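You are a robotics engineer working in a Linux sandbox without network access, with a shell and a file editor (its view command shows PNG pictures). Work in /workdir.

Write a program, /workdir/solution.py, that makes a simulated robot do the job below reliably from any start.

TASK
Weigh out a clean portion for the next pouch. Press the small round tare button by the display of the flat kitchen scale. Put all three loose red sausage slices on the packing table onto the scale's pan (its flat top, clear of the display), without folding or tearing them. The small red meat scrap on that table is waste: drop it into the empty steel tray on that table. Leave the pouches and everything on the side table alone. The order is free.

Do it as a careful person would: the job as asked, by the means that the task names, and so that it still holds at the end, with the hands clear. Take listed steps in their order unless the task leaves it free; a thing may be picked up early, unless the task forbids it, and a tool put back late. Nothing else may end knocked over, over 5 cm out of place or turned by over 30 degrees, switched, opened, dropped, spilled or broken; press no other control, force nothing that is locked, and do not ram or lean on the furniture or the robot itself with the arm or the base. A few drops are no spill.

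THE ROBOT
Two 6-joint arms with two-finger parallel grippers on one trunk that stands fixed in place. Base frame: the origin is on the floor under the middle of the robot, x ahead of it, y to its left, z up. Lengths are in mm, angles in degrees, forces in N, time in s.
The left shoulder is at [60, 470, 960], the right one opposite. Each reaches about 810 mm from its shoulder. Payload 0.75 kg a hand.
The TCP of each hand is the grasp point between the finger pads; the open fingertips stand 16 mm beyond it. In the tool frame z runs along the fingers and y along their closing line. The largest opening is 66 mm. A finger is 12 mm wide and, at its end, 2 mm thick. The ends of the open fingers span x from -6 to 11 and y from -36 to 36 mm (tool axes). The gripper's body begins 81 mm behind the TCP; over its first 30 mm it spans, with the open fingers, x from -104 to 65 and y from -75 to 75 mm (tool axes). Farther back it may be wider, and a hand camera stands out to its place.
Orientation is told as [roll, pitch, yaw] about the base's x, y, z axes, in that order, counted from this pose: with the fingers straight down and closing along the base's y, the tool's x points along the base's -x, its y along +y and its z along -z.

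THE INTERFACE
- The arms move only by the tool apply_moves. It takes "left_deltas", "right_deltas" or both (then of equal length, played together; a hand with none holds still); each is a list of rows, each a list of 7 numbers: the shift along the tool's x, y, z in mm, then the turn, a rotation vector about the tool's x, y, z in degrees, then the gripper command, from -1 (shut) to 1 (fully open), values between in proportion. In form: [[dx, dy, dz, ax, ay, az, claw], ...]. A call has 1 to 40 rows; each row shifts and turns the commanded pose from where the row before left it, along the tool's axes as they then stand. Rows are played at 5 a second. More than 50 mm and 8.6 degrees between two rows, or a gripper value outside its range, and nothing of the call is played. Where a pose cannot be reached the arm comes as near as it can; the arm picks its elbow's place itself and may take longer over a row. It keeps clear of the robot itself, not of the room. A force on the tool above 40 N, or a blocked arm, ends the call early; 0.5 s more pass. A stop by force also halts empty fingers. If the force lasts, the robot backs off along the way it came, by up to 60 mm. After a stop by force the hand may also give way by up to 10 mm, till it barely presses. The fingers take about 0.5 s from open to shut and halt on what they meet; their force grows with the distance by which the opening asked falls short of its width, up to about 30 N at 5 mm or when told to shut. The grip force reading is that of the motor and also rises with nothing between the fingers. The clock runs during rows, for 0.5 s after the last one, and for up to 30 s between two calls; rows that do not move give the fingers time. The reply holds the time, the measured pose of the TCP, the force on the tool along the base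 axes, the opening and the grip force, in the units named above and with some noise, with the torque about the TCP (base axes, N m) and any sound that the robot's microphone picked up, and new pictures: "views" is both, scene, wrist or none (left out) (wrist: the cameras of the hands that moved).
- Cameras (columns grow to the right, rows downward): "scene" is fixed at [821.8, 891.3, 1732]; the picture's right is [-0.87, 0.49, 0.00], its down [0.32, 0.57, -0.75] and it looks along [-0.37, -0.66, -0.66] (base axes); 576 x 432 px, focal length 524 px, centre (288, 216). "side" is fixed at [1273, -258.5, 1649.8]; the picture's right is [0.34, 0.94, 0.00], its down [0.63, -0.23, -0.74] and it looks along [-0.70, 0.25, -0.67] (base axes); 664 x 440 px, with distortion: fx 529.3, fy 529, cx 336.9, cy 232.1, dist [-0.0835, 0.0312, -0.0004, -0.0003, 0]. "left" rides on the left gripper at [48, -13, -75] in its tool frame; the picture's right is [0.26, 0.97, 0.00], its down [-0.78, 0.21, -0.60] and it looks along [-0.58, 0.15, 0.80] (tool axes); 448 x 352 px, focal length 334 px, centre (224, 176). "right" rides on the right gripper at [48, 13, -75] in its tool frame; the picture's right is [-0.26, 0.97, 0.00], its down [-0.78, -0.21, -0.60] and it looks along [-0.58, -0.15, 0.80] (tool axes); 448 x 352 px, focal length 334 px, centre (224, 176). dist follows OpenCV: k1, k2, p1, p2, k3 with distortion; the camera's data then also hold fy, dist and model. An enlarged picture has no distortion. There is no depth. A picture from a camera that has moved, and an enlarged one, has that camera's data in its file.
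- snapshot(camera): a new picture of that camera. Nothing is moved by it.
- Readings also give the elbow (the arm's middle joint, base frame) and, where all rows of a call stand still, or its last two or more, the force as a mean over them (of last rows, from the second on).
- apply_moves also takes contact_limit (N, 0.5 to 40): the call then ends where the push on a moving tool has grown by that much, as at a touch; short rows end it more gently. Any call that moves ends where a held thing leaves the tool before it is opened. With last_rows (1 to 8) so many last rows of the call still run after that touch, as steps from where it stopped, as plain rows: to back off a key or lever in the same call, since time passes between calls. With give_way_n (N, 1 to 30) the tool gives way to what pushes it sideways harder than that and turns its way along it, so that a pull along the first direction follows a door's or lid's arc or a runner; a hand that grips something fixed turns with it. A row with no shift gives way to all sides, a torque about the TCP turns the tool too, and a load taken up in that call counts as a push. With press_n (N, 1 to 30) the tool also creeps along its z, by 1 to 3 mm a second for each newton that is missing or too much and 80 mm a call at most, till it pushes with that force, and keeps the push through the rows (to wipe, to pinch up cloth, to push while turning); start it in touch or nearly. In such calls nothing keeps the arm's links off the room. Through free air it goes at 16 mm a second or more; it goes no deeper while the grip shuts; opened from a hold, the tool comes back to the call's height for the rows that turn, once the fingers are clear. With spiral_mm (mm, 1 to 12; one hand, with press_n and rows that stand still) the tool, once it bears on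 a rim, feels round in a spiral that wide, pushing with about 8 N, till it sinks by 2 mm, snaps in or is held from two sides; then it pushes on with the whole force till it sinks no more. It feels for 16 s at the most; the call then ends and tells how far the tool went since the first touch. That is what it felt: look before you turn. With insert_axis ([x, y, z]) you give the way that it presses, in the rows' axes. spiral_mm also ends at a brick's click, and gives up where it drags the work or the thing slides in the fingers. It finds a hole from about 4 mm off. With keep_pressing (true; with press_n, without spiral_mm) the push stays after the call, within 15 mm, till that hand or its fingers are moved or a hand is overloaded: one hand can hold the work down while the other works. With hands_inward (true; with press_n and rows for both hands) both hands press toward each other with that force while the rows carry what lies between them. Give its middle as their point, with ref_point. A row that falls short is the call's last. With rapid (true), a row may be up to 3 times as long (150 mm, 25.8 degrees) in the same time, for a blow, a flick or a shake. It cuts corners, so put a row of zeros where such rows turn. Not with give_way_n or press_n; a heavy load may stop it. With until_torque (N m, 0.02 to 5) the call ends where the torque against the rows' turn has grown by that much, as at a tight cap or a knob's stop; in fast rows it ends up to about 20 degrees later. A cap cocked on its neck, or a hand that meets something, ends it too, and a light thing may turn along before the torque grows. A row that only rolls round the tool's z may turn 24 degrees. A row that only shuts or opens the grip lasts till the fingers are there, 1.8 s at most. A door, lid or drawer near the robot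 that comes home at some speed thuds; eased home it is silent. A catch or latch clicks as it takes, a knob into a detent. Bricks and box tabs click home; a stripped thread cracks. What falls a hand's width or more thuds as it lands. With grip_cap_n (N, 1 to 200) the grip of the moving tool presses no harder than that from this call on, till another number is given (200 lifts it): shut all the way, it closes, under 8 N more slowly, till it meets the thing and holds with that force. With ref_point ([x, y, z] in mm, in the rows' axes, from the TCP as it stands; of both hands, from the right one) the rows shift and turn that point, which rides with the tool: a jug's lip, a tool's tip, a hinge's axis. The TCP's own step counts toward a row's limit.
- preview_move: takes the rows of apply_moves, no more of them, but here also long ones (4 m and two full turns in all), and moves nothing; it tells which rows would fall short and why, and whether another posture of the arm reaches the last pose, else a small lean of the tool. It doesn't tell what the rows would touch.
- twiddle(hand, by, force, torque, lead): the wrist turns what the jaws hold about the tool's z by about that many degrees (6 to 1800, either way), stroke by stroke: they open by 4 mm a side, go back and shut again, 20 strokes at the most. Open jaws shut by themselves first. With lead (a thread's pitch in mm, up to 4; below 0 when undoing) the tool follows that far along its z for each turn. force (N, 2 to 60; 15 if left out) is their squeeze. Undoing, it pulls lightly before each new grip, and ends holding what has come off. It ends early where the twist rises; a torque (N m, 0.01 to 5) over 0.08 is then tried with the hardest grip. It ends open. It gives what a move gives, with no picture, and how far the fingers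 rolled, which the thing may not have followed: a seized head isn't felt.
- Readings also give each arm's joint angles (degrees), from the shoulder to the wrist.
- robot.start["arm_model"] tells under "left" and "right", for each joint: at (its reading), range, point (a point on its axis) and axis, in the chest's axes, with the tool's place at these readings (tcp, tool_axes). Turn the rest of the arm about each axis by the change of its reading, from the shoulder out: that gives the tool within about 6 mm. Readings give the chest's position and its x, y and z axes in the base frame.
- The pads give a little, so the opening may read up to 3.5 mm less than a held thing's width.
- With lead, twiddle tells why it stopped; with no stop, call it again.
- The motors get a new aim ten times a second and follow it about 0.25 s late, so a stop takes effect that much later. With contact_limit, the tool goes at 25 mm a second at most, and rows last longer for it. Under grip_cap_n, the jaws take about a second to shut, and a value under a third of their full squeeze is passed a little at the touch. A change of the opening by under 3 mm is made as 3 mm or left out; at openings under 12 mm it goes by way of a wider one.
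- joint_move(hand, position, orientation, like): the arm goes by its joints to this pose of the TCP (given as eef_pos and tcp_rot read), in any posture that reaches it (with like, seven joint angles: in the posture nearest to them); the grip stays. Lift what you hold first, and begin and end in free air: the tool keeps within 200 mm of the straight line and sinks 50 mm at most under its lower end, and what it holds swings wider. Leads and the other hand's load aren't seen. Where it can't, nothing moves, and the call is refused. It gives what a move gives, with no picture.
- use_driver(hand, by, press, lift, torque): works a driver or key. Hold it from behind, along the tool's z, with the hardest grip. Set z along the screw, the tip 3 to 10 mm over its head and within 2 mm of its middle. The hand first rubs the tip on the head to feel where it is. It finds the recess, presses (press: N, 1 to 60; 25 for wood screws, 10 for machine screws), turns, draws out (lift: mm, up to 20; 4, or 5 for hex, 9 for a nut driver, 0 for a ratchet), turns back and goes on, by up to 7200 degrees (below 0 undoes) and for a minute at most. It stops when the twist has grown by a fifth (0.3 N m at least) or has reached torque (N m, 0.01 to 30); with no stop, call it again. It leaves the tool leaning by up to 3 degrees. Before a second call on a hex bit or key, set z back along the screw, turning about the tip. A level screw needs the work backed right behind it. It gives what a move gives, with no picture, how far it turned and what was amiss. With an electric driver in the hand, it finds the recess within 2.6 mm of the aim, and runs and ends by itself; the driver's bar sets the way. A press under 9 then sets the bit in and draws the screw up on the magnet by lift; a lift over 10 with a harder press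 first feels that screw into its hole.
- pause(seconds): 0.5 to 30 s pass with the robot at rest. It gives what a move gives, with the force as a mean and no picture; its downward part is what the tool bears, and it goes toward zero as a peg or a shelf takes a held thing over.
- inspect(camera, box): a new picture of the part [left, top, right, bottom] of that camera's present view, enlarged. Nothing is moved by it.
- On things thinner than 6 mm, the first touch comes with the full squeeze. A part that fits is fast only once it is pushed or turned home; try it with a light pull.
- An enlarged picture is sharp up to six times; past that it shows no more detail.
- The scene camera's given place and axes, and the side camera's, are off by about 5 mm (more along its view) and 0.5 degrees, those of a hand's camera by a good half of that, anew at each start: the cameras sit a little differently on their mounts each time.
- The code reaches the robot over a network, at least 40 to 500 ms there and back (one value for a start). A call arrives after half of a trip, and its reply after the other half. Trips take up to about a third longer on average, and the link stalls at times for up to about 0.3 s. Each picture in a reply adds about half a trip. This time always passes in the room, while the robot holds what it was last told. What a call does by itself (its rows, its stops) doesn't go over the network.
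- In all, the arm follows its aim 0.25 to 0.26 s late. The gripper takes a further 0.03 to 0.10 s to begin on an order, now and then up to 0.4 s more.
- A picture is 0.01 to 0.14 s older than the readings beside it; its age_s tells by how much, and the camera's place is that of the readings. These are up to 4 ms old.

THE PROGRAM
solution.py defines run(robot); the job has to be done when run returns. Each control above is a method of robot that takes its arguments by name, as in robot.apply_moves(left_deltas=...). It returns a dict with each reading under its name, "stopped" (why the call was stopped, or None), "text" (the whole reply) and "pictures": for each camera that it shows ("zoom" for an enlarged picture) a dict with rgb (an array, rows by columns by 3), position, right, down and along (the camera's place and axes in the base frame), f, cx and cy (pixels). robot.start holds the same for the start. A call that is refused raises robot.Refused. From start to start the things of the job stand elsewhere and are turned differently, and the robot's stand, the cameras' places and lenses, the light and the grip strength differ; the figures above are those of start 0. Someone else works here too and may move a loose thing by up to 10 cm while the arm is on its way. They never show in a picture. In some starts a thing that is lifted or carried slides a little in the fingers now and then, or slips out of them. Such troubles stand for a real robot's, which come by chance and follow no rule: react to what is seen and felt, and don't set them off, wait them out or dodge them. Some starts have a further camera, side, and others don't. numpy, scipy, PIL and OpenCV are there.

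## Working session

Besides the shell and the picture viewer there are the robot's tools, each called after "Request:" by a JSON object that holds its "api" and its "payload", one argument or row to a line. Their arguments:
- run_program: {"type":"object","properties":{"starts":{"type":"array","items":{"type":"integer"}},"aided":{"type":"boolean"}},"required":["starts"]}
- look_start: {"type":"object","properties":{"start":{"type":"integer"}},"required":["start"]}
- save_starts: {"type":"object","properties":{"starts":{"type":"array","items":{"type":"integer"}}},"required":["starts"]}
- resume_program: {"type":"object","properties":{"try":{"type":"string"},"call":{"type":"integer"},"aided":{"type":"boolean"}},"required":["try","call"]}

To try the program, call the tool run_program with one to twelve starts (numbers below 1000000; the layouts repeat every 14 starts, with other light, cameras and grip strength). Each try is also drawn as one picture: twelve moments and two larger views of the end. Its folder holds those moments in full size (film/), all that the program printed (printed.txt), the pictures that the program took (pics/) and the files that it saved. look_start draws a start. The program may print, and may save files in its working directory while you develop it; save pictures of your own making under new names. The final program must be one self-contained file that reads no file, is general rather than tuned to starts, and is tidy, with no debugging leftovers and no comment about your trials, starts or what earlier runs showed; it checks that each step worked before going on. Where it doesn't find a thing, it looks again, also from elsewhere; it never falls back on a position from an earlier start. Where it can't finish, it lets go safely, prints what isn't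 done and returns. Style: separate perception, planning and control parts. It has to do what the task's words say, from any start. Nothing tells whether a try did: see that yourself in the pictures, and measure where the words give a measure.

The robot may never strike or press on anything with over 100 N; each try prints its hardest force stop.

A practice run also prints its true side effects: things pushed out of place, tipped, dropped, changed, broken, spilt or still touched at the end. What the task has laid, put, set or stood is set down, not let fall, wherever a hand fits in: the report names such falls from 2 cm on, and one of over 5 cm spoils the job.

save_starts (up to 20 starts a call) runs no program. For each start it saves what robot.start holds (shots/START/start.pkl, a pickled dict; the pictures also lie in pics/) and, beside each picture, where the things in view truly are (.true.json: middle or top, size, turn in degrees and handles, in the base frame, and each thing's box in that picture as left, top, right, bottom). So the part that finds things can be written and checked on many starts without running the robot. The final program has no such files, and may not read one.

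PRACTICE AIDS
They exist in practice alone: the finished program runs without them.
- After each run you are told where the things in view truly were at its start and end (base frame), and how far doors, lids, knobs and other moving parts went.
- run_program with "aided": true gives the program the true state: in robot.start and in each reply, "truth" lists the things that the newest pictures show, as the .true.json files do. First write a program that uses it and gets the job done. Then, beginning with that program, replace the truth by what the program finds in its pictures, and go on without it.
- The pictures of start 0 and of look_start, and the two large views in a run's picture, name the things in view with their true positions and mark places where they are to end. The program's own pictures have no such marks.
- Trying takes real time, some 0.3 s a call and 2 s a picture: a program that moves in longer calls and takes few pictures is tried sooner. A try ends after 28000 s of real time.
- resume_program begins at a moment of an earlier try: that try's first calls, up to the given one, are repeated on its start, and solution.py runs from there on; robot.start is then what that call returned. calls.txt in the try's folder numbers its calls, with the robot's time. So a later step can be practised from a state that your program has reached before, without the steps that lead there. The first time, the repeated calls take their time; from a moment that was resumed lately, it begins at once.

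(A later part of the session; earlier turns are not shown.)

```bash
        """Presses in short steps until the button has clicked and is fully down."""
        arm.descend(button + UP * 6, tool)
        clicked, enough = "click" in str(arm.reply.get("heard")), 27.0
        for _ in range(24):
            if arm.push > enough or arm.tip[2] < button[2] - 10:
                break
            try:
                arm.sink(button, tool, 2.0)
            except Trouble:
                enough = -np.inf
            if not clicked and "click" in str(arm.reply.get("heard")):
                clicked, enough = True, min(enough, max(10.0, 1.8 * arm.push))
        return clicked

    # --- Picking up ---

    def obstacles(self, arm, view, patch, floor):
        """What stands around a thing, as outlines with their heights above the surface under it."""
        walls = [(rim, RIM_HEIGHT) for rim in find_rims(view, at_height(patch.centre, arm.table + RIM_HEIGHT))]
        if self.tray is not None:
            walls.append((self.tray.place(rounded_box(TRAY_HALF, 25, 50)[0]), TRAY_HEIGHT))
        if self.scale is not None:
            walls.append((self.scale.place(rounded_box(SCALE_HALF, SCALE_CORNER, 50)[0]), SCALE_HEIGHT))
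        walls += [(other.hull, floor + SLICE_THICKNESS) for other in red_patches(view, patch.z)
                  if other.length > 35 and distance(other.centre, patch.centre) > 8]
        return [(outline, height - floor) for outline, height in walls
                if height - floor > 0 and not (floor and height == SCALE_HEIGHT)]

    def sight(self, arm, view, find, near, within):
        """The thing nearest to a place, outlined at the height where it lies, and that height."""
        patches = find(view, arm.table + SLICE_THICKNESS / 2)
        patch = min(patches, key=lambda patch: distance(patch.centre, near), default=None)
        if patch is None or distance(patch.centre, near) > within:
            raise Trouble("the thing is not where it was seen")
        floor = 0.0
        for _ in range(2 if self.scale is not None else 0):
            floor = support_height(patch.again(z=arm.table + max(floor, 9) + SLICE_THICKNESS / 2), self.scale)
        return patch.again(z=arm.table + floor + (2.5 if patch.is_scrap else SLICE_THICKNESS / 2)), floor

    def line_up(self, arm, find, place, lean_for):
        """Looks at a thing from where its grasp begins; gives the thing, its height and that grasp."""
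        view = self.look(arm, at_height(place, arm.table), LOOK_HEIGHT, lowest_lean=-12.5)
        patch, floor = self.sight(arm, view, find, place, 140)
        grasp = plan_grasp(arm.hand, patch, arm.table + floor, self.obstacles(arm, view, patch, floor),
                           lean_for(patch), self.failed)
        place = at_height(patch.centre, patch.z)
        arm.travel(sight_line(arm.hand, grasp.tool, place, LOOK_HEIGHT), grasp.tool, views="wrist")
        return *self.sight(arm, arm.view(), find, place, 45), grasp

    def straddle(self, arm, find, place, lean_for):
        """Brings the open fingertips down on both sides of a thing; gives the thing and the grasp."""
        patch, floor, grasp = self.line_up(arm, find, place, lean_for)
        sightings = [patch]
        for height in (MIDDLE_HEIGHT, NEAR_HEIGHT):
            arm.move(sight_line(arm.hand, grasp.tool, at_height(patch.centre, patch.z), height), grasp.tool,
                     views="wrist")
            seen = self.sight(arm, arm.view(), find, patch.centre, 25 + floor)[0]
            patch = seen.again(z=patch.z)
            sightings.append(patch)
        change = fit_tilt(sightings, arm.error)
        arm.error = arm.error + change
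        grasp.yaw += change[2] if patch.is_scrap else np.clip(wrap(patch.again(change).angle - sightings[0].angle, 180), -8, 8)
        patch, tool, surface = patch.again(change), grasp.tool, arm.table + floor

        arm.opening = grasp.opening
        arm.move(at_height(patch.centre, surface + NEAR_HEIGHT - 8), tool)
        arm.settle(at_height(patch.centre, surface + NEAR_HEIGHT - 10), tool, 3.0)
        if arm.descend(at_height(patch.centre, surface + CHECK_HEIGHT), tool):
            self.failed.append(grasp)
            raise Trouble("the hand met something on the way down")
        spot = patch.centre + self.last_check(arm, patch)
        arm.settle(at_height(spot, arm.tip[2]), tool, 2.5)
        leaning = 0 < floor < SCALE_HEIGHT
        touched = arm.descend(at_height(spot, surface - (4 if leaning else 12)), tool, expected=surface)
        if arm.tip[2] > surface + 9:
            self.failed.append(grasp)
            raise Trouble("the fingers stand on something")
        if touched:
            if not leaning:
                arm.table = arm.tip[2] - floor
            arm.ease()
        return patch, grasp

    @staticmethod
    def last_check(arm, patch):
        """From just above a thing: how far it lies from where it was measured."""
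        shifts = [shift_between(patch, seen) for seen in red_patches(arm.view(), patch.z)
                  if distance(seen.centre, patch.centre) < patch.length / 2]
        shifts = [shift for shift in shifts if shift is not None and np.linalg.norm(shift) < 8]
        if not shifts:
            raise Trouble("the thing is not between the fingers")
        return min(shifts, key=np.linalg.norm)

    # --- Slices ---

    def on_pan(self, patch):
        lifted = patch.again(z=self.scale.origin[2] + SLICE_THICKNESS / 2)
        return self.scale.margin(lifted.hull, PAN_HALF, PAN_AT) > -1

    def loose_slices(self, view, z):
        loose = [patch for patch in find_slices(view, z) if not self.on_pan(patch)]
        if isinstance(view, HandView):
            self.hints += [patch.centre for patch in loose
                           if all(distance(patch.centre, hint) > 30 for hint in self.hints)]
        return loose

    def weigh(self):
        """Checks the pan and lays one more slice on it; True once all of them lie there."""
        arm, view = self.locate_scale()
        on_scale = [patch for patch in red_patches(view, self.scale.origin[2] + SLICE_THICKNESS / 2)
                    if patch.length > 35 and self.scale.margin(patch.centre, SCALE_HALF) > -patch.length / 2]
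        placed = [patch for patch in on_scale if self.on_pan(patch)]
        if len(placed) >= SLICE_COUNT:
            return True
        strays = [patch.centre for patch in on_scale if patch not in placed
                  and self.scale.margin(patch.centre, SCALE_HALF) > 0]
        place = min(strays or self.hints or self.find_loose_slices(), key=lambda place: self.scale.local(place)[1])
        self.hints = []

        def slot_for(patch):
            slot, axis = plan_slot(self.scale, patch.length, patch.width, placed)
            return slot, outward_yaw(arm.hand, slot, axis)

        def lean_for(patch):
            slot, yaw = slot_for(patch)
            return least_lean(arm.hand, lambda tool: slot + UP * 15, yaw)

        patch, grasp = self.straddle(arm, self.loose_slices, place, lean_for)
        self.hints = [hint for hint in self.hints if distance(hint, patch.centre) > 30]
        slot, yaw = slot_for(patch)
        self.lay_on_pan(arm, patch, slot, tool_axes(yaw, grasp.lean))
        return False

    def find_loose_slices(self):
        for view in self.search(near=self.scale.origin):
            places = [patch.centre for patch in self.loose_slices(view, TABLE_Z + SLICE_THICKNESS / 2)
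                      if self.scale.margin(patch.centre, PAN_HALF, PAN_AT) < 0]
            if places:
                return places
        raise Trouble("no more loose slices are to be seen")

    def lay_on_pan(self, arm, patch, slot, tool):
        """Pinches the slice between the fingertips, carries it low over the pan and sets it down."""
        pan, start = arm.table + SCALE_HEIGHT, arm.tip
        arm.grip(0.72 * patch.width)
        try:
            arm.shoulder_up(0.8)
            arm.rise(pan + 16, speed=8.0)
            slope = held_slope(arm.view(), patch.length)
            if slope is None or slope < -25 and self.regrips < 2:
                self.regrips += 1
                arm.descend(start + UP * 2, arm.tool, expected=start[2])
                raise Trouble("the slice did not come up level")
            arm.shoulder_up(-1.5)
            arm.carry(at_height(slot, pan + 16), tool)
            arm.settle(at_height(slot, pan + 14), tool)
            if held_slope(arm.view(), patch.length) is None:
                raise Trouble("the slice slipped out on the way")
            if arm.descend(at_height(slot, pan + 3), tool, expected=pan):
                arm.ease()
        finally:
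            arm.grip(patch.width + 7)
        self.failed, self.regrips = [], 0
        arm.shoulder_up(2.0)
        arm.rise(pan + 30, speed=10.0)

    # --- Scrap ---

    def discard(self):
        """Brings the scrap to the tray; True once it is seen in there."""
        if self.tray is None:
            self.locate_tray(self.search(near=(0, 0)))
        if self.scrap_was_lifted and self.tray_holds_scrap():
            return True
        for view in self.search(near=self.tray.origin):
            scraps = find_scraps(view, TABLE_Z + 2.5)
            if scraps:
                break
        else:
            raise Trouble("no scrap is to be seen")
        place = min(scraps, key=lambda patch: distance(patch.centre, self.tray.origin)).centre
        arm = self.arms[nearer_hand(place, self.tray.origin)]
        self.straddle(arm, find_scraps, place, lambda patch: 0.0)
        self.drop_in_tray(arm)
        return False

    def drop_in_tray(self, arm):
        def check_hold():
            if arm.read("gripper_width") < 2.5:
                raise Trouble("the scrap is not in the fingers")

        try:
            arm.grip(0.0, grip_cap_n=9)
            arm.grip(0.0)
            check_hold()
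            self.scrap_was_lifted = True
            arm.shoulder_up(0.8)
            arm.rise(arm.table + TRAY_HEIGHT + 25, speed=12.0)
            check_hold()
            self.locate_tray(self.fixed_views())
            spot = at_height(drop_point(arm.hand, self.tray), arm.table + TRAY_HEIGHT + 25)
            yaw = bearing(arm.hand, spot)
            tool = tool_axes(yaw, least_lean(arm.hand, lambda tool: spot, yaw))
            arm.carry(spot, tool)
            check_hold()
            arm.descend(at_height(spot, arm.table + 22), tool)
        finally:
            arm.grip(30.0, grip_cap_n=200)

    def tray_holds_scrap(self):
        arm = self.arms[nearer_hand(self.tray.origin)]
        for height in (230, 160):
            view = self.look(arm, at_height(self.tray.origin, arm.table), height)
            tray, score = find_tray(view, arm.table + TRAY_HEIGHT, self.scale)
            if score > 0.6 or score > 0.35 and distance(tray.origin, self.tray.origin) < 40:
                self.tray = tray
            if any(self.tray.margin(patch.centre, TRAY_HALF) > 18 for patch in find_scraps(view, arm.table + 6)):
                return True
        return False


def run(robot):
    job = Job(robot)
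    done = {"pressing the tare button": job.attempt("tare", job.tare, 5),
            "laying the slices on the pan": job.attempt("slices", job.weigh, 14)}
    job.attempt("rest", lambda: all(map(job.rest, job.arms.values())), 2)
    done["dropping the scrap into the tray"] = job.attempt("scrap", job.discard, 9)
    job.attempt("rest", lambda: all(map(job.rest, job.arms.values())), 2)
    left = [part for part, finished in done.items() if not finished]
    print("Not done: " + "; ".join(left) if left else "Done: tared, three slices on the pan, scrap in the tray.")
E
python3 - <<'E'
s=open('/workdir/src/c_fixtures.py').read()
s=s.replace('''def fit_scale(views, scale, error):
    """Fits the scale's edges in hand views; gives its place and the error of the tool's turn reading."""''','''def fit_scale(views, scale, change=None):
    """Fits the scale's edges in hand views; gives its place and what is left of the tool's turn error."""''')
s=s.replace('''    start = np.r_[scale.origin, scale.angle, error]
    spread = np.array([30, 30, 8, 10, 3, 3, 2.5])
    state = start
''','''    start, spread = np.r_[scale.origin, scale.angle, 0, 0, 0], np.array([30, 30, 8, 10, 3, 3, 2.5])
    state = start if change is None else np.r_[start[:4], change]
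''')
open('/workdir/src/c_fixtures.py','w').write(s)
E
cat > devtail.py <<'E'


# ---- development harness (not part of the final program) ----
import pickle, traceback, functools
_plain_run = run
def _out(*a):
    with open('out.txt', 'a') as f:
        print(*a, file=f)
class _Proxy:
    def __init__(s, r):
        s._r, s.start, s.Refused, s.log = r, r.start, r.Refused, [('start', None, r.start)]
    def __getattr__(s, n):
        def f(**k):
            import sys
            fr, names = sys._getframe(1), []
            while fr and len(names) < 5:
                names.append(fr.f_code.co_name); fr = fr.f_back
            tag = '<'.join(x for x in names if x not in ('play', 'attempt', 'run', '_plain_run', 'w'))
            o = getattr(s._r, n)(**k); s.log.append((tag, k, o))
            h = 'left' if 'left_deltas' in k or k.get('camera') == 'left' else 'right'
            d = np.sum(k.get(h + '_deltas', [[0] * 7]), axis=0)[:6].round(1)
            ex = {a: b for a, b in o.items() if a not in s.start and a != 'truth' and 'mean' not in a and 'allow' not in a}
            tr = [(t['centre'], t.get('top_z'), [c[2] for c in t.get('corners', [])]) for t in o.get('truth', []) if t['name'] in ('loose sausage slice', 'sausage scrap') and o['pictures'] and distance(t['centre'], o[h + '_eef_pos']) < 45]
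            _out(len(s.log) - 1, tag[:44], o.get('clock'), h[0], d, o.get(h + '_eef_pos'), o.get(h + '_tcp_rot'), 'F', o.get(h + '_contact_force'), 'w', o.get(h + '_gripper_width'), o.get(h + '_grip_force'), o.get('stopped') or '', ex or '', 'PIC' if o.get('pictures') else '', tr or '')
            return o
        return f
def _fmt(x):
    if isinstance(x, (tuple, list)): return '(' + ' '.join(map(_fmt, x)) + ')'
    if isinstance(x, Patch): return f'Patch{x.centre.round(1)} {x.length:.1f}x{x.width:.1f} a{x.angle:.0f} z{x.z:.1f}'
    if isinstance(x, Frame): return f'Frame{x.origin.round(1)} {x.angle:.1f}'
    if isinstance(x, Grasp): return f'Grasp y{x.yaw:.0f} l{x.lean:.0f} o{x.opening:.0f}'
    if isinstance(x, (float, np.floating)): return f'{x:.2f}'
    return str(np.round(x, 1)) if isinstance(x, np.ndarray) else str(x)
def _trace(f, name):
    def w(*a, **k):
        r = f(*a, **k); _out('   #', name, _fmt(r)); return r
    return w
for _n in 'find_scale fit_scale find_tray fit_tilt shift_between held_slope plan_grasp plan_slot'.split():
    globals()[_n] = _trace(globals()[_n], _n)
Job.sight = _trace(Job.sight, 'sight')
def run(robot):
    np.set_printoptions(suppress=True, linewidth=200)
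    p = _Proxy(robot)
    global print
    import builtins
    def print(*a, **k):
        builtins.print(*a, **k)
        if not k: _out('   !!', *a)
    try:
        _plain_run(p)
    except Exception:
        _out(traceback.format_exc()); builtins.print(traceback.format_exc()[-600:])
    pickle.dump(p.log, open('log.pkl', 'wb'))
E
cat > mk.sh <<'E'
#!/bin/bash
cd /workdir; cat src/*.py > solution.py; [ "$1" = clean ] || cat devtail.py >> solution.py; python3 -c "import solution" && python3 -m pyflakes solution.py 2>/dev/null | head; wc -l solution.py
E
chmod +x mk.sh; ./mk.sh; python3 - <<'E'
import sys; sys.path.insert(0,'/workdir')
from dev import *
L=log('010_start2'); print([k for k in L[1][2]][:30])
sh=S.find_mount_shift(hv(L[0][2],'left'))
for r in R10:
    L=log(r); V={}
    sh=[a for a in (S.find_mount_shift(hv(o,'left')) for t,k,o in L if 'left' in o.get('pictures',{})) if a is not None][1]
    for t,k,o in L:
        if 'left' in o.get('pictures',{}): V.setdefault(t,[]).append(hv(o,'left').mounted(sh))
    v=V['scale'][0]; sc,q=S.find_scale(v,868); a,e=S.fit_scale([v],sc); m=f'{r} {a.origin} {a.angle:.1f} {e} btn {a.place(S.BUTTON_AT)} |'
    B=[b.corrected(e) for b in V['button']]; sc,q=S.find_scale(B[0],868); a,c=S.fit_scale(B[:1],sc); m+=f' {a.place(S.BUTTON_AT)} {c}'
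    for n in(2,3): a,c=S.fit_scale(B[:n],a,c); m+=f' {a.place(S.BUTTON_AT)} {c}'
    print(m)
E
```

```text
1288 solution.py
['stopped', 'text', '2.57 times; it has an f, cx and cy of its own', 'truth', 'pictures']
010_start1 [546.5 279.1 857.6] 359.1 [-4.6  5.1  0.2] btn [633.4 332.8 857.6] | [632.7 325.5 865.2] [-0.7 -2.2  0.1] [626.7 315.2 864. ] [-0.8 -1.4 -2.4] [627.2 317.7 862.9] [-0.5 -1.4 -2. ]
010_start2 [538.3 283.4 862.5] 359.3 [ 2.7 -0.6 -0. ] btn [625.  337.4 862.5] | [630.3 338.1 864.8] [-0.8 -0.8 -0. ] [635.7 343.6 867. ] [-0.8 -1.7  1.3] [635.7 341.8 866.5] [-0.7 -1.6  0.7]
010_start5 [538.1 291.1 862.6] 363.7 [-0.2  0.4 -0. ] btn [620.3 351.6 862.6] | [632.7 350.4 865.5] [ 1.8 -1.8 -0.1] [632.2 336.1 864.8] [ 1.9 -1.8 -3.6] [633.  335.8 865.2] [ 1.9 -2.  -3.7]
010_start6 [541.3 283.7 861.2] 360.5 [-0.2  2.9 -0. ] btn [626.9 339.4 861.2] | [630.7 335.1 867.5] [-0.6 -1.6  0. ] [629.9 331.  866.2] [-0.5 -1.4 -1.1] [630.6 331.2 866.3] [-0.4 -1.5 -1. ]
010_start7 [545.3 268.9 861.8] 354.9 [-0.6  2.9 -0. ] btn [635.8 316.1 861.8] | [628.3 312.6 869.2] [-2.9 -0.4  0. ] [628.7 328.3 866.4] [-2.6  0.1  3.8] [629.5 328.1 866.6] [-2.5 -0.1  3.7]
010_start10 [537.2 293.1 861.7] 3.6 [ 0.2 -0.1 -0. ] btn [619.6 353.3 861.7] | [631.1 352.1 862.5] [ 1.5 -1.4 -0.1] [633.9 337.1 863.6] [ 1.7 -2.  -3.8] [634.1 336.6 863.7] [ 1.7 -2.1 -4. ]
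010_start12 [540.9 239.  862.7] 361.0 [-1.4  1.6 -0. ] btn [625.9 295.5 862.7] | [641.8 292.7 867.7] [ 1.5 -3.6 -0. ] [630.4 280.  863.8] [ 0.5 -1.9 -2.6] [630.6 280.4 863.8] [ 0.6 -1.9 -2.6]
010_start22 [546.8 287.1 862.1] 360.5 [-3.7  1.   0.1] btn [632.4 342.8 862.1] | [639.7 337.3 866.2] [ 0.8 -2.6 -0. ] [627.1 318.2 861.8] [ 0.1 -0.7 -4.4] [628.1 321.1 860.8] [ 0.5 -0.7 -3.9]
```

```bash
cd /workdir && ls && wc -l src/*.py devtail.py && cat src/a_head.py src/b_view.py
```

```text
an6.py
dev.py
devlib.py
devtail.py
exp1.py
exp2.py
exp3.py
exp4.py
exp5.py
exp6.py
exp7.py
exp8.py
fit1.pkl
fit1.py
kin.py
mk.sh
pics
runs
shots
show.py
solution.py
src
start0
t_fixed.py
v
  142 src/a_head.py
  241 src/b_view.py
  151 src/c_fixtures.py
   42 src/d_track.py
  149 src/e_plan.py
  147 src/f_control.py
  363 src/g_job.py
   53 devtail.py
 1288 total
"""Tare the kitchen scale, lay three sausage slices on its pan, drop the meat scrap into the tray.

Parts: geometry helpers, perception (pictures to places), planning (places to hand poses),
control (one soft arm) and the job that ties them together. Units are mm, degrees and N.
"""

import copy
from dataclasses import dataclass

import cv2
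import numpy as np
from scipy.ndimage import map_coordinates
from scipy.optimize import least_squares
from scipy.spatial.transform import Rotation

# The robot.
SHOULDER = {"left": np.array([60.0, 470.0, 960.0]), "right": np.array([60.0, -470.0, 960.0])}
FULL_OPENING = 66.0
TIP = np.array([4.0, 0.0, 16.0])  # middle of the fingertips, tool axes
TIP_HALF_WIDTH = 5.0
WRIST = np.array([0.0, 0.0, -200.0])
ARM_LINK = 303.0
EASY_REACH = 540.0  # shoulder to wrist; farther out, joint friction reads as a large force
CAMERA = {"left": np.array([48.0, -13.0, -75.0]), "right": np.array([48.0, 13.0, -75.0])}
BODY = np.array([[x, y, -81.0] for x in (-104, 65) for y in (-75, 75)] + [[60, y, -63] for y in (-25, 25)])
# Cross-sections of a finger: z, x from, x to, inner y, outer y (y counted from half the opening).
FINGER = [(16, -1.5, 9, 0, 2.2), (-17, -16, 15, 4, 15), (-45, -23, 22, 5.5, 24), (-70, -20, 20, 5, 24)]

# The table and its things. Heights are first guesses, which the fingertips check by touch.
TABLE_Z = 850.0
RIM_HEIGHT = 28.0
WORK_X, WORK_Y = (230.0, 900.0), (-560.0, 700.0)  # the part of the room that is searched
SLICE_COUNT = 3
SLICE_THICKNESS = 7.0
TRAY_HALF, TRAY_LIP, TRAY_HEIGHT = (142.0, 91.0), 10.0, 40.0
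# The scale, in its own frame: u from its middle toward the display, v along the display.
SCALE_HALF, SCALE_CORNER, SCALE_HEIGHT = (109.3, 84.3), 20.0, 18.0
DISPLAY_AT, DISPLAY_HALF = (86.0, 0.0), (12.0, 30.0)
BUTTON_AT, BUTTON_RADIUS, BUTTON_HEIGHT = (86.0, 55.0), 9.0, 3.0
PAN_AT, PAN_HALF = (-18.0, 0.0), (70.0, 73.0)

# Heights of the fingertips above a thing for the pictures on the way down to it.
LOOK_HEIGHT, MIDDLE_HEIGHT, NEAR_HEIGHT, CHECK_HEIGHT = 165.0, 110.0, 58.0, 16.0

UP = np.array([0.0, 0.0, 1.0])


class Trouble(Exception):
    """A step did not go as planned; the job looks again and retries."""


# ------------------------------------------------------------------------------------------------
# Geometry
# ------------------------------------------------------------------------------------------------

def turn(vector):
    """The rotation matrix of a rotation vector in degrees."""
    return Rotation.from_rotvec(np.radians(vector)).as_matrix()


def turn_between(start, end):
    """The rotation vector, in the axes of start, that turns it into end."""
    return np.degrees(Rotation.from_matrix(start.T @ end).as_rotvec())


def flat_turn(angle):
    return turn(UP * angle)[:2, :2]


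def heading(vector):
    return np.degrees(np.arctan2(vector[1], vector[0]))


def wrap(angle, period=360.0):
    return (angle + period / 2) % period - period / 2


def distance(a, b):
    """The level distance between two places."""
    return float(np.hypot(a[0] - b[0], a[1] - b[1]))


def at_height(points, z):
    points = np.asarray(points, float)[..., :2]
    return np.concatenate([points, np.broadcast_to(z, points.shape[:-1])[..., None]], axis=-1)


def directions(count):
    angles = np.arange(count) * 2 * np.pi / count
    return np.c_[np.cos(angles), np.sin(angles)]


def gap_to(polygon, points):
    """Each point's level distance from the convex hull of polygon, negative inside."""
    hull = cv2.convexHull(np.float32(polygon)[:, :2].copy())[:, 0]
    sides = (np.roll(hull, -1, axis=0) - hull) @ flat_turn(90)
    normals = np.vstack([directions(24), sides / np.maximum(np.linalg.norm(sides, axis=1, keepdims=True), 1e-9)])
    return (np.asarray(points)[..., :2] @ normals.T - (hull @ normals.T).max(axis=0)).max(axis=-1)


def rounded_box(half, corner, spacing):
    """Points along a rectangle with rounded corners, and their outward normals."""
    points, normals = [], []
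    inner = np.array(half) - corner
    for axis in (0, 1):
        for sign in (-1, 1):
            normal = sign * np.eye(2)[axis]
            for along in np.arange(spacing / 2 - inner[1 - axis], inner[1 - axis], spacing):
                points.append(normal * half + along * np.eye(2)[1 - axis])
                normals.append(normal)
    if corner:
        for normal in directions(16) @ flat_turn(11.25):
            points.append(np.sign(normal) * inner + corner * normal)
            normals.append(normal)
    return np.array(points), np.array(normals)


def finger_corners(side, opening):
    """The corners of one finger's cross-sections, in tool axes."""
    return np.array([[x, side * (opening / 2 + y), z]
                     for z, back, front, inner, outer in FINGER
                     for x in (back, front) for y in (inner, outer)], float)


@dataclass
class Frame:
    """Where a thing with a level top stands: the middle of that top, and its turn."""
    origin: np.ndarray
    angle: float

    def place(self, local, above=0.0):
        flat = np.asarray(local, float) @ flat_turn(self.angle).T + self.origin[:2]
        return at_height(flat, self.origin[2] + above)

    def local(self, points):
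        return (np.asarray(points, float)[..., :2] - self.origin[:2]) @ flat_turn(self.angle)

    def margin(self, points, half, middle=(0.0, 0.0)):
        """How far the outermost of the points lies inside a rectangle of this frame."""
        return float(np.min(np.array(half) - np.abs(self.local(points) - middle)))


# ------------------------------------------------------------------------------------------------
# Perception
# ------------------------------------------------------------------------------------------------

class View:
    """A picture with its camera. Pixel (0, 0) is the middle of the top left pixel."""

    def __init__(self, picture):
        self.rgb = white_balanced(np.asarray(picture["rgb"], np.float32)[..., :3])
        self.position = np.array(picture["position"], float)
        self.axes = np.array([picture["right"], picture["down"], picture["along"]], float).T
        self.focal = np.array([picture["f"], picture.get("fy") or picture["f"]], float)
        self.centre = np.array([picture["cx"], picture["cy"]], float) - 0.5
        dist = picture.get("dist")
        self.dist = np.zeros(5) if dist is None else np.array(dist, float)
        self.free = np.ones(self.rgb.shape[:2], np.uint8)  # pixels that show the room

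    def _distort(self, plain):
        k1, k2, p1, p2, k3 = self.dist
        x, y = plain[..., 0], plain[..., 1]
        r2 = x * x + y * y
        gain = 1 + r2 * (k1 + r2 * (k2 + r2 * k3))
        return np.stack([x * gain + 2 * p1 * x * y + p2 * (r2 + 2 * x * x),
                         y * gain + 2 * p2 * x * y + p1 * (r2 + 2 * y * y)], axis=-1)

    def project(self, points):
        local = (np.asarray(points, float) - self.position) @ self.axes
        plain = local[..., :2] / np.maximum(local[..., 2:], 1.0)
        bent = np.where(np.abs(plain).max(axis=-1, keepdims=True) < 1.3, self._distort(plain), plain)
        return self.centre + self.focal * bent

    def rays(self, pixels):
        bent = (np.asarray(pixels, float) - self.centre) / self.focal
        plain = bent
        for _ in range(8 if self.dist.any() else 0):
            plain = plain + bent - self._distort(plain)
        return at_height(plain, 1.0) @ self.axes.T

    def on_plane(self, pixels, z):
        """Where the pixels' rays meet a level plane (x and y)."""
        rays = self.rays(pixels)
        reach = (z - self.position[2]) / np.minimum(rays[..., 2:], -0.02)
        return self.position[:2] + rays[..., :2] * reach

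    def pixel_size(self, point):
        return np.linalg.norm(point - self.position) / self.focal[0]

    def shows(self, pixels):
        return sample(self.free, pixels, outside=0) > 0.99

    def from_above(self, middle, half, step):
        """The level square around middle as if seen from above (columns x, rows y), and its seen part."""
        offsets = np.arange(-half, half + step / 2, step)
        grid = np.dstack(np.meshgrid(middle[0] + offsets, middle[1] + offsets))
        pixels = self.project(at_height(grid, middle[2])).astype(np.float32)
        smooth = cv2.GaussianBlur(self.rgb, (0, 0), max(0.3, 0.4 * step / self.pixel_size(middle)))
        image = cv2.remap(smooth, pixels, None, cv2.INTER_LINEAR, borderMode=cv2.BORDER_REPLICATE)
        return image, cv2.remap(self.free, pixels, None, cv2.INTER_NEAREST) > 0


class HandView(View):
    """A picture from a hand's camera, with the tool's pose as it was read."""

    def __init__(self, picture, tcp, tool, opening):
        super().__init__(picture)
        self.tcp, self.tool, self.opening = tcp, tool, opening

    def mounted(self, shift):
        """This view with the camera shifted on its mount and the fingers masked."""
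        view = copy.copy(self)
        view.position = self.position + self.tool @ shift
        fingers = np.zeros_like(self.free)
        for side in (-1, 1):
            corners = view.project_tool(finger_corners(side, self.opening)).reshape(-1, 4, 2)
            for lower, upper in zip(corners[:-1], corners[1:]):
                pixels = np.clip(np.vstack([lower, upper]), -5000, 5000).astype(np.int32)
                cv2.fillConvexPoly(fingers, cv2.convexHull(pixels), 1)
        view.free = 1 - cv2.dilate(fingers, np.ones((7, 7), np.uint8))
        return view

    def corrected(self, error):
        """This view with the tool turned about its TCP by the error of its reading."""
        view, rotation = copy.copy(self), turn(error)
        view.position = self.tcp + rotation @ (self.position - self.tcp)
        view.axes, view.tool = rotation @ self.axes, rotation @ self.tool
        return view

    def project_tool(self, points):
        return self.project(self.tcp + points @ self.tool.T)


def sample(image, pixels, outside=None):
    mode = {"mode": "nearest"} if outside is None else {"mode": "constant", "cval": outside}
    pixels = np.asarray(pixels)
    values = map_coordinates(image, [pixels[..., 1].ravel(), pixels[..., 0].ravel()], np.float32, 1, **mode)
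    return values.reshape(pixels.shape[:-1])


def log_brightness(rgb, blur=0.7):
    return np.log(cv2.GaussianBlur(rgb.mean(axis=2), (0, 0), blur) + 10)


def white_balanced(rgb):
    """The picture without its colour cast; the steel table counts as grey."""
    pixels = cv2.blur(rgb, (5, 5))[::4, ::4].reshape(-1, 3)
    level = pixels.mean(axis=1, keepdims=True)
    grey = (level[:, 0] > 60) & (level[:, 0] < 230) & (np.ptp(pixels, axis=1) < 0.25 * level[:, 0])
    return rgb / np.median(pixels[grey] / level[grey], axis=0) if grey.sum() > 200 else rgb


def find_mount_shift(view):
    """How far the camera sits from its given place, told by the dark fingertips; None if unclear."""
    points, normals = [], []
    for side in (-1, 1):
        corners = finger_corners(side, view.opening)[:8]
        pixels = view.project_tool(corners)
        ring = cv2.convexHull(pixels.astype(np.float32), returnPoints=False)[:, 0]
        for a, b in zip(ring, np.roll(ring, -1)):
            edge = pixels[b] - pixels[a]
            for part in np.arange(2.0, np.linalg.norm(edge), 4.0) / np.linalg.norm(edge):
                point = corners[a] + part * (corners[b] - corners[a])
                if point[2] > 0:
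                    points.append(point)
                    normals.append(np.array([edge[1], -edge[0]]) / np.linalg.norm(edge))
    points, normals = np.array(points), np.array(normals)
    brightness = log_brightness(view.rgb)

    def contrast(shifts, gap):
        pixels = view.project_tool(points - shifts[..., None, :])
        return sample(brightness, pixels + gap * normals) - sample(brightness, pixels - gap * normals)

    # The camera's place is least certain along its view.
    steps = np.stack(np.meshgrid(*[np.arange(-9, 10)] * 3), axis=-1).reshape(-1, 3) * [1, 1, 2]
    steps = steps @ view.axes.T @ view.tool
    best = np.zeros(3)
    for size, gap in ((1.0, 3.0), (0.15, 1.2)):
        shifts = best + size * steps
        best = shifts[np.clip(contrast(shifts, gap), -0.6, 0.6).mean(axis=1).argmax()]
    return best if np.mean(contrast(best, 2.5) > 0.2) > 0.75 else None


class Patch:
    """A red thing as one view shows it, outlined on a level plane."""

    def __init__(self, view, pixels, z):
        self.view, self.pixels, self.z = view, pixels, z
        # Outline points that are the thing's own edge, not that of a finger or of the picture.
        self.own = view.shows(pixels[:, None] + 1.5 * directions(8)).all(axis=1)
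        self.whole = bool(self.own.all())
        self.outline = view.on_plane(pixels, z)
        middle = self.outline.mean(axis=0)
        contour = (self.outline - middle).astype(np.float32)
        hull = cv2.convexHull(contour)[:, 0]
        moments = cv2.moments(hull)
        area = max(moments["m00"], 1e-6)
        self.area = cv2.contourArea(contour)
        self.hull = hull + middle
        self.centre = middle + np.array([moments["m10"], moments["m01"]]) / area
        self.angle = heading([moments["mu20"] - moments["mu02"], 2 * moments["mu11"]]) / 2
        local = (self.hull - self.centre) @ flat_turn(self.angle)
        self.length, self.width = np.maximum(np.ptp(local, axis=0), 0.1)
        self.solidity = self.area / area
        reach = (local / [self.length / 2, self.width / 2] @ directions(24).T).max(axis=0)
        self.raggedness = float(np.sqrt(np.mean((reach - 1) ** 2)))  # 0 for an ellipse

    def again(self, error=None, z=None):
        """The same outline with a better guess of the tool's tilt or of the plane's height."""
        view = self.view if error is None else self.view.corrected(error)
        return Patch(view, self.pixels, self.z if z is None else z)

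    @property
    def is_slice(self):
        return 48 < self.length < 112 and 18 < self.width < 52 and self.raggedness < 0.06 and self.solidity > 0.91

    @property
    def is_scrap(self):
        return 9 < self.length < 28 and 4 < self.width < 17


def red_outlines(view, z):
    """Pixel outlines of the red regions of a view, with the gaps of highlights closed."""
    red, green, blue = cv2.split(cv2.GaussianBlur(view.rgb, (0, 0), 0.7))
    redness = (red - green - 0.7 * np.maximum(green - blue, 0)) / (red + green + 20) * view.free
    redness = cv2.resize(redness, None, fx=2, fy=2, interpolation=cv2.INTER_LINEAR)
    pixel = (view.position[2] - z) / view.focal[0] / 2
    disc = cv2.getStructuringElement(cv2.MORPH_ELLIPSE, (2 * int(np.clip(1.5 / pixel, 1, 8)) + 1,) * 2)
    labels = cv2.connectedComponents(cv2.morphologyEx(np.uint8(redness > 0.05), cv2.MORPH_CLOSE, disc))[1]
    for label in np.flatnonzero(np.bincount(labels.ravel())[1:] >= 16) + 1:
        region = labels == label
        level = np.percentile(redness[region], 75)
        if level > 0.085:
            mask = cv2.morphologyEx(np.uint8(region & (redness > 0.4 * level)), cv2.MORPH_CLOSE, disc)
            for contour in cv2.findContours(mask, cv2.RETR_EXTERNAL, cv2.CHAIN_APPROX_NONE)[0]:
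                if len(contour) >= 12:
                    yield contour[:, 0] / 2 - 0.25


def touching_slices(patch):
    """The slices that make up a red region, found by cutting its outline at the notches."""
    outline = (patch.outline - patch.centre).astype(np.float32)
    hull = cv2.convexHull(outline)
    depth = np.array([cv2.pointPolygonTest(hull, point, True) for point in outline.tolist()])
    first = depth.argmin()
    depth, pixels = np.roll(depth, -first), np.roll(patch.pixels, -first, axis=0)
    bays = np.split(np.arange(len(depth)), np.flatnonzero(depth < 0.5))
    notches = [bay[depth[bay].argmax()] for bay in bays if len(bay) and depth[bay].max() > 3.5]
    if len(notches) < 2:
        return []
    arcs = np.split(np.roll(pixels, -notches[0], axis=0), np.array(notches[1:]) - notches[0])
    parts = [Patch(patch.view, arc, patch.z) for arc in arcs if len(arc) >= 12]
    return [part for part in parts if part.is_slice]


def red_patches(view, z):
    """All red things of a view that lie in the work area."""
    patches = []
    for pixels in red_outlines(view, z):
        patch = Patch(view, pixels, z)
        if in_work_area(patch.centre):
            merged = patch.area > 1500 and not patch.is_slice
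            patches += (merged and touching_slices(patch)) or [patch]
    return patches


def find_slices(view, z):
    """The loose slices. Those in pouches show as ragged regions between the labels."""
    return [patch for patch in red_patches(view, z) if patch.whole and patch.is_slice]


def find_scraps(view, z):
    """Small red things that are no part of a filled pouch and no mirror image of a slice."""
    patches = red_patches(view, z)
    large = [patch for patch in patches if patch.length > 35]
    return [patch for patch in patches if patch.whole and patch.is_scrap
            and all(gap_to(other.hull, [patch.centre])[0] > (8 if other.is_slice else 25) for other in large)]


def in_work_area(point):
    return WORK_X[0] < point[0] < WORK_X[1] and WORK_Y[0] < point[1] < WORK_Y[1]
```

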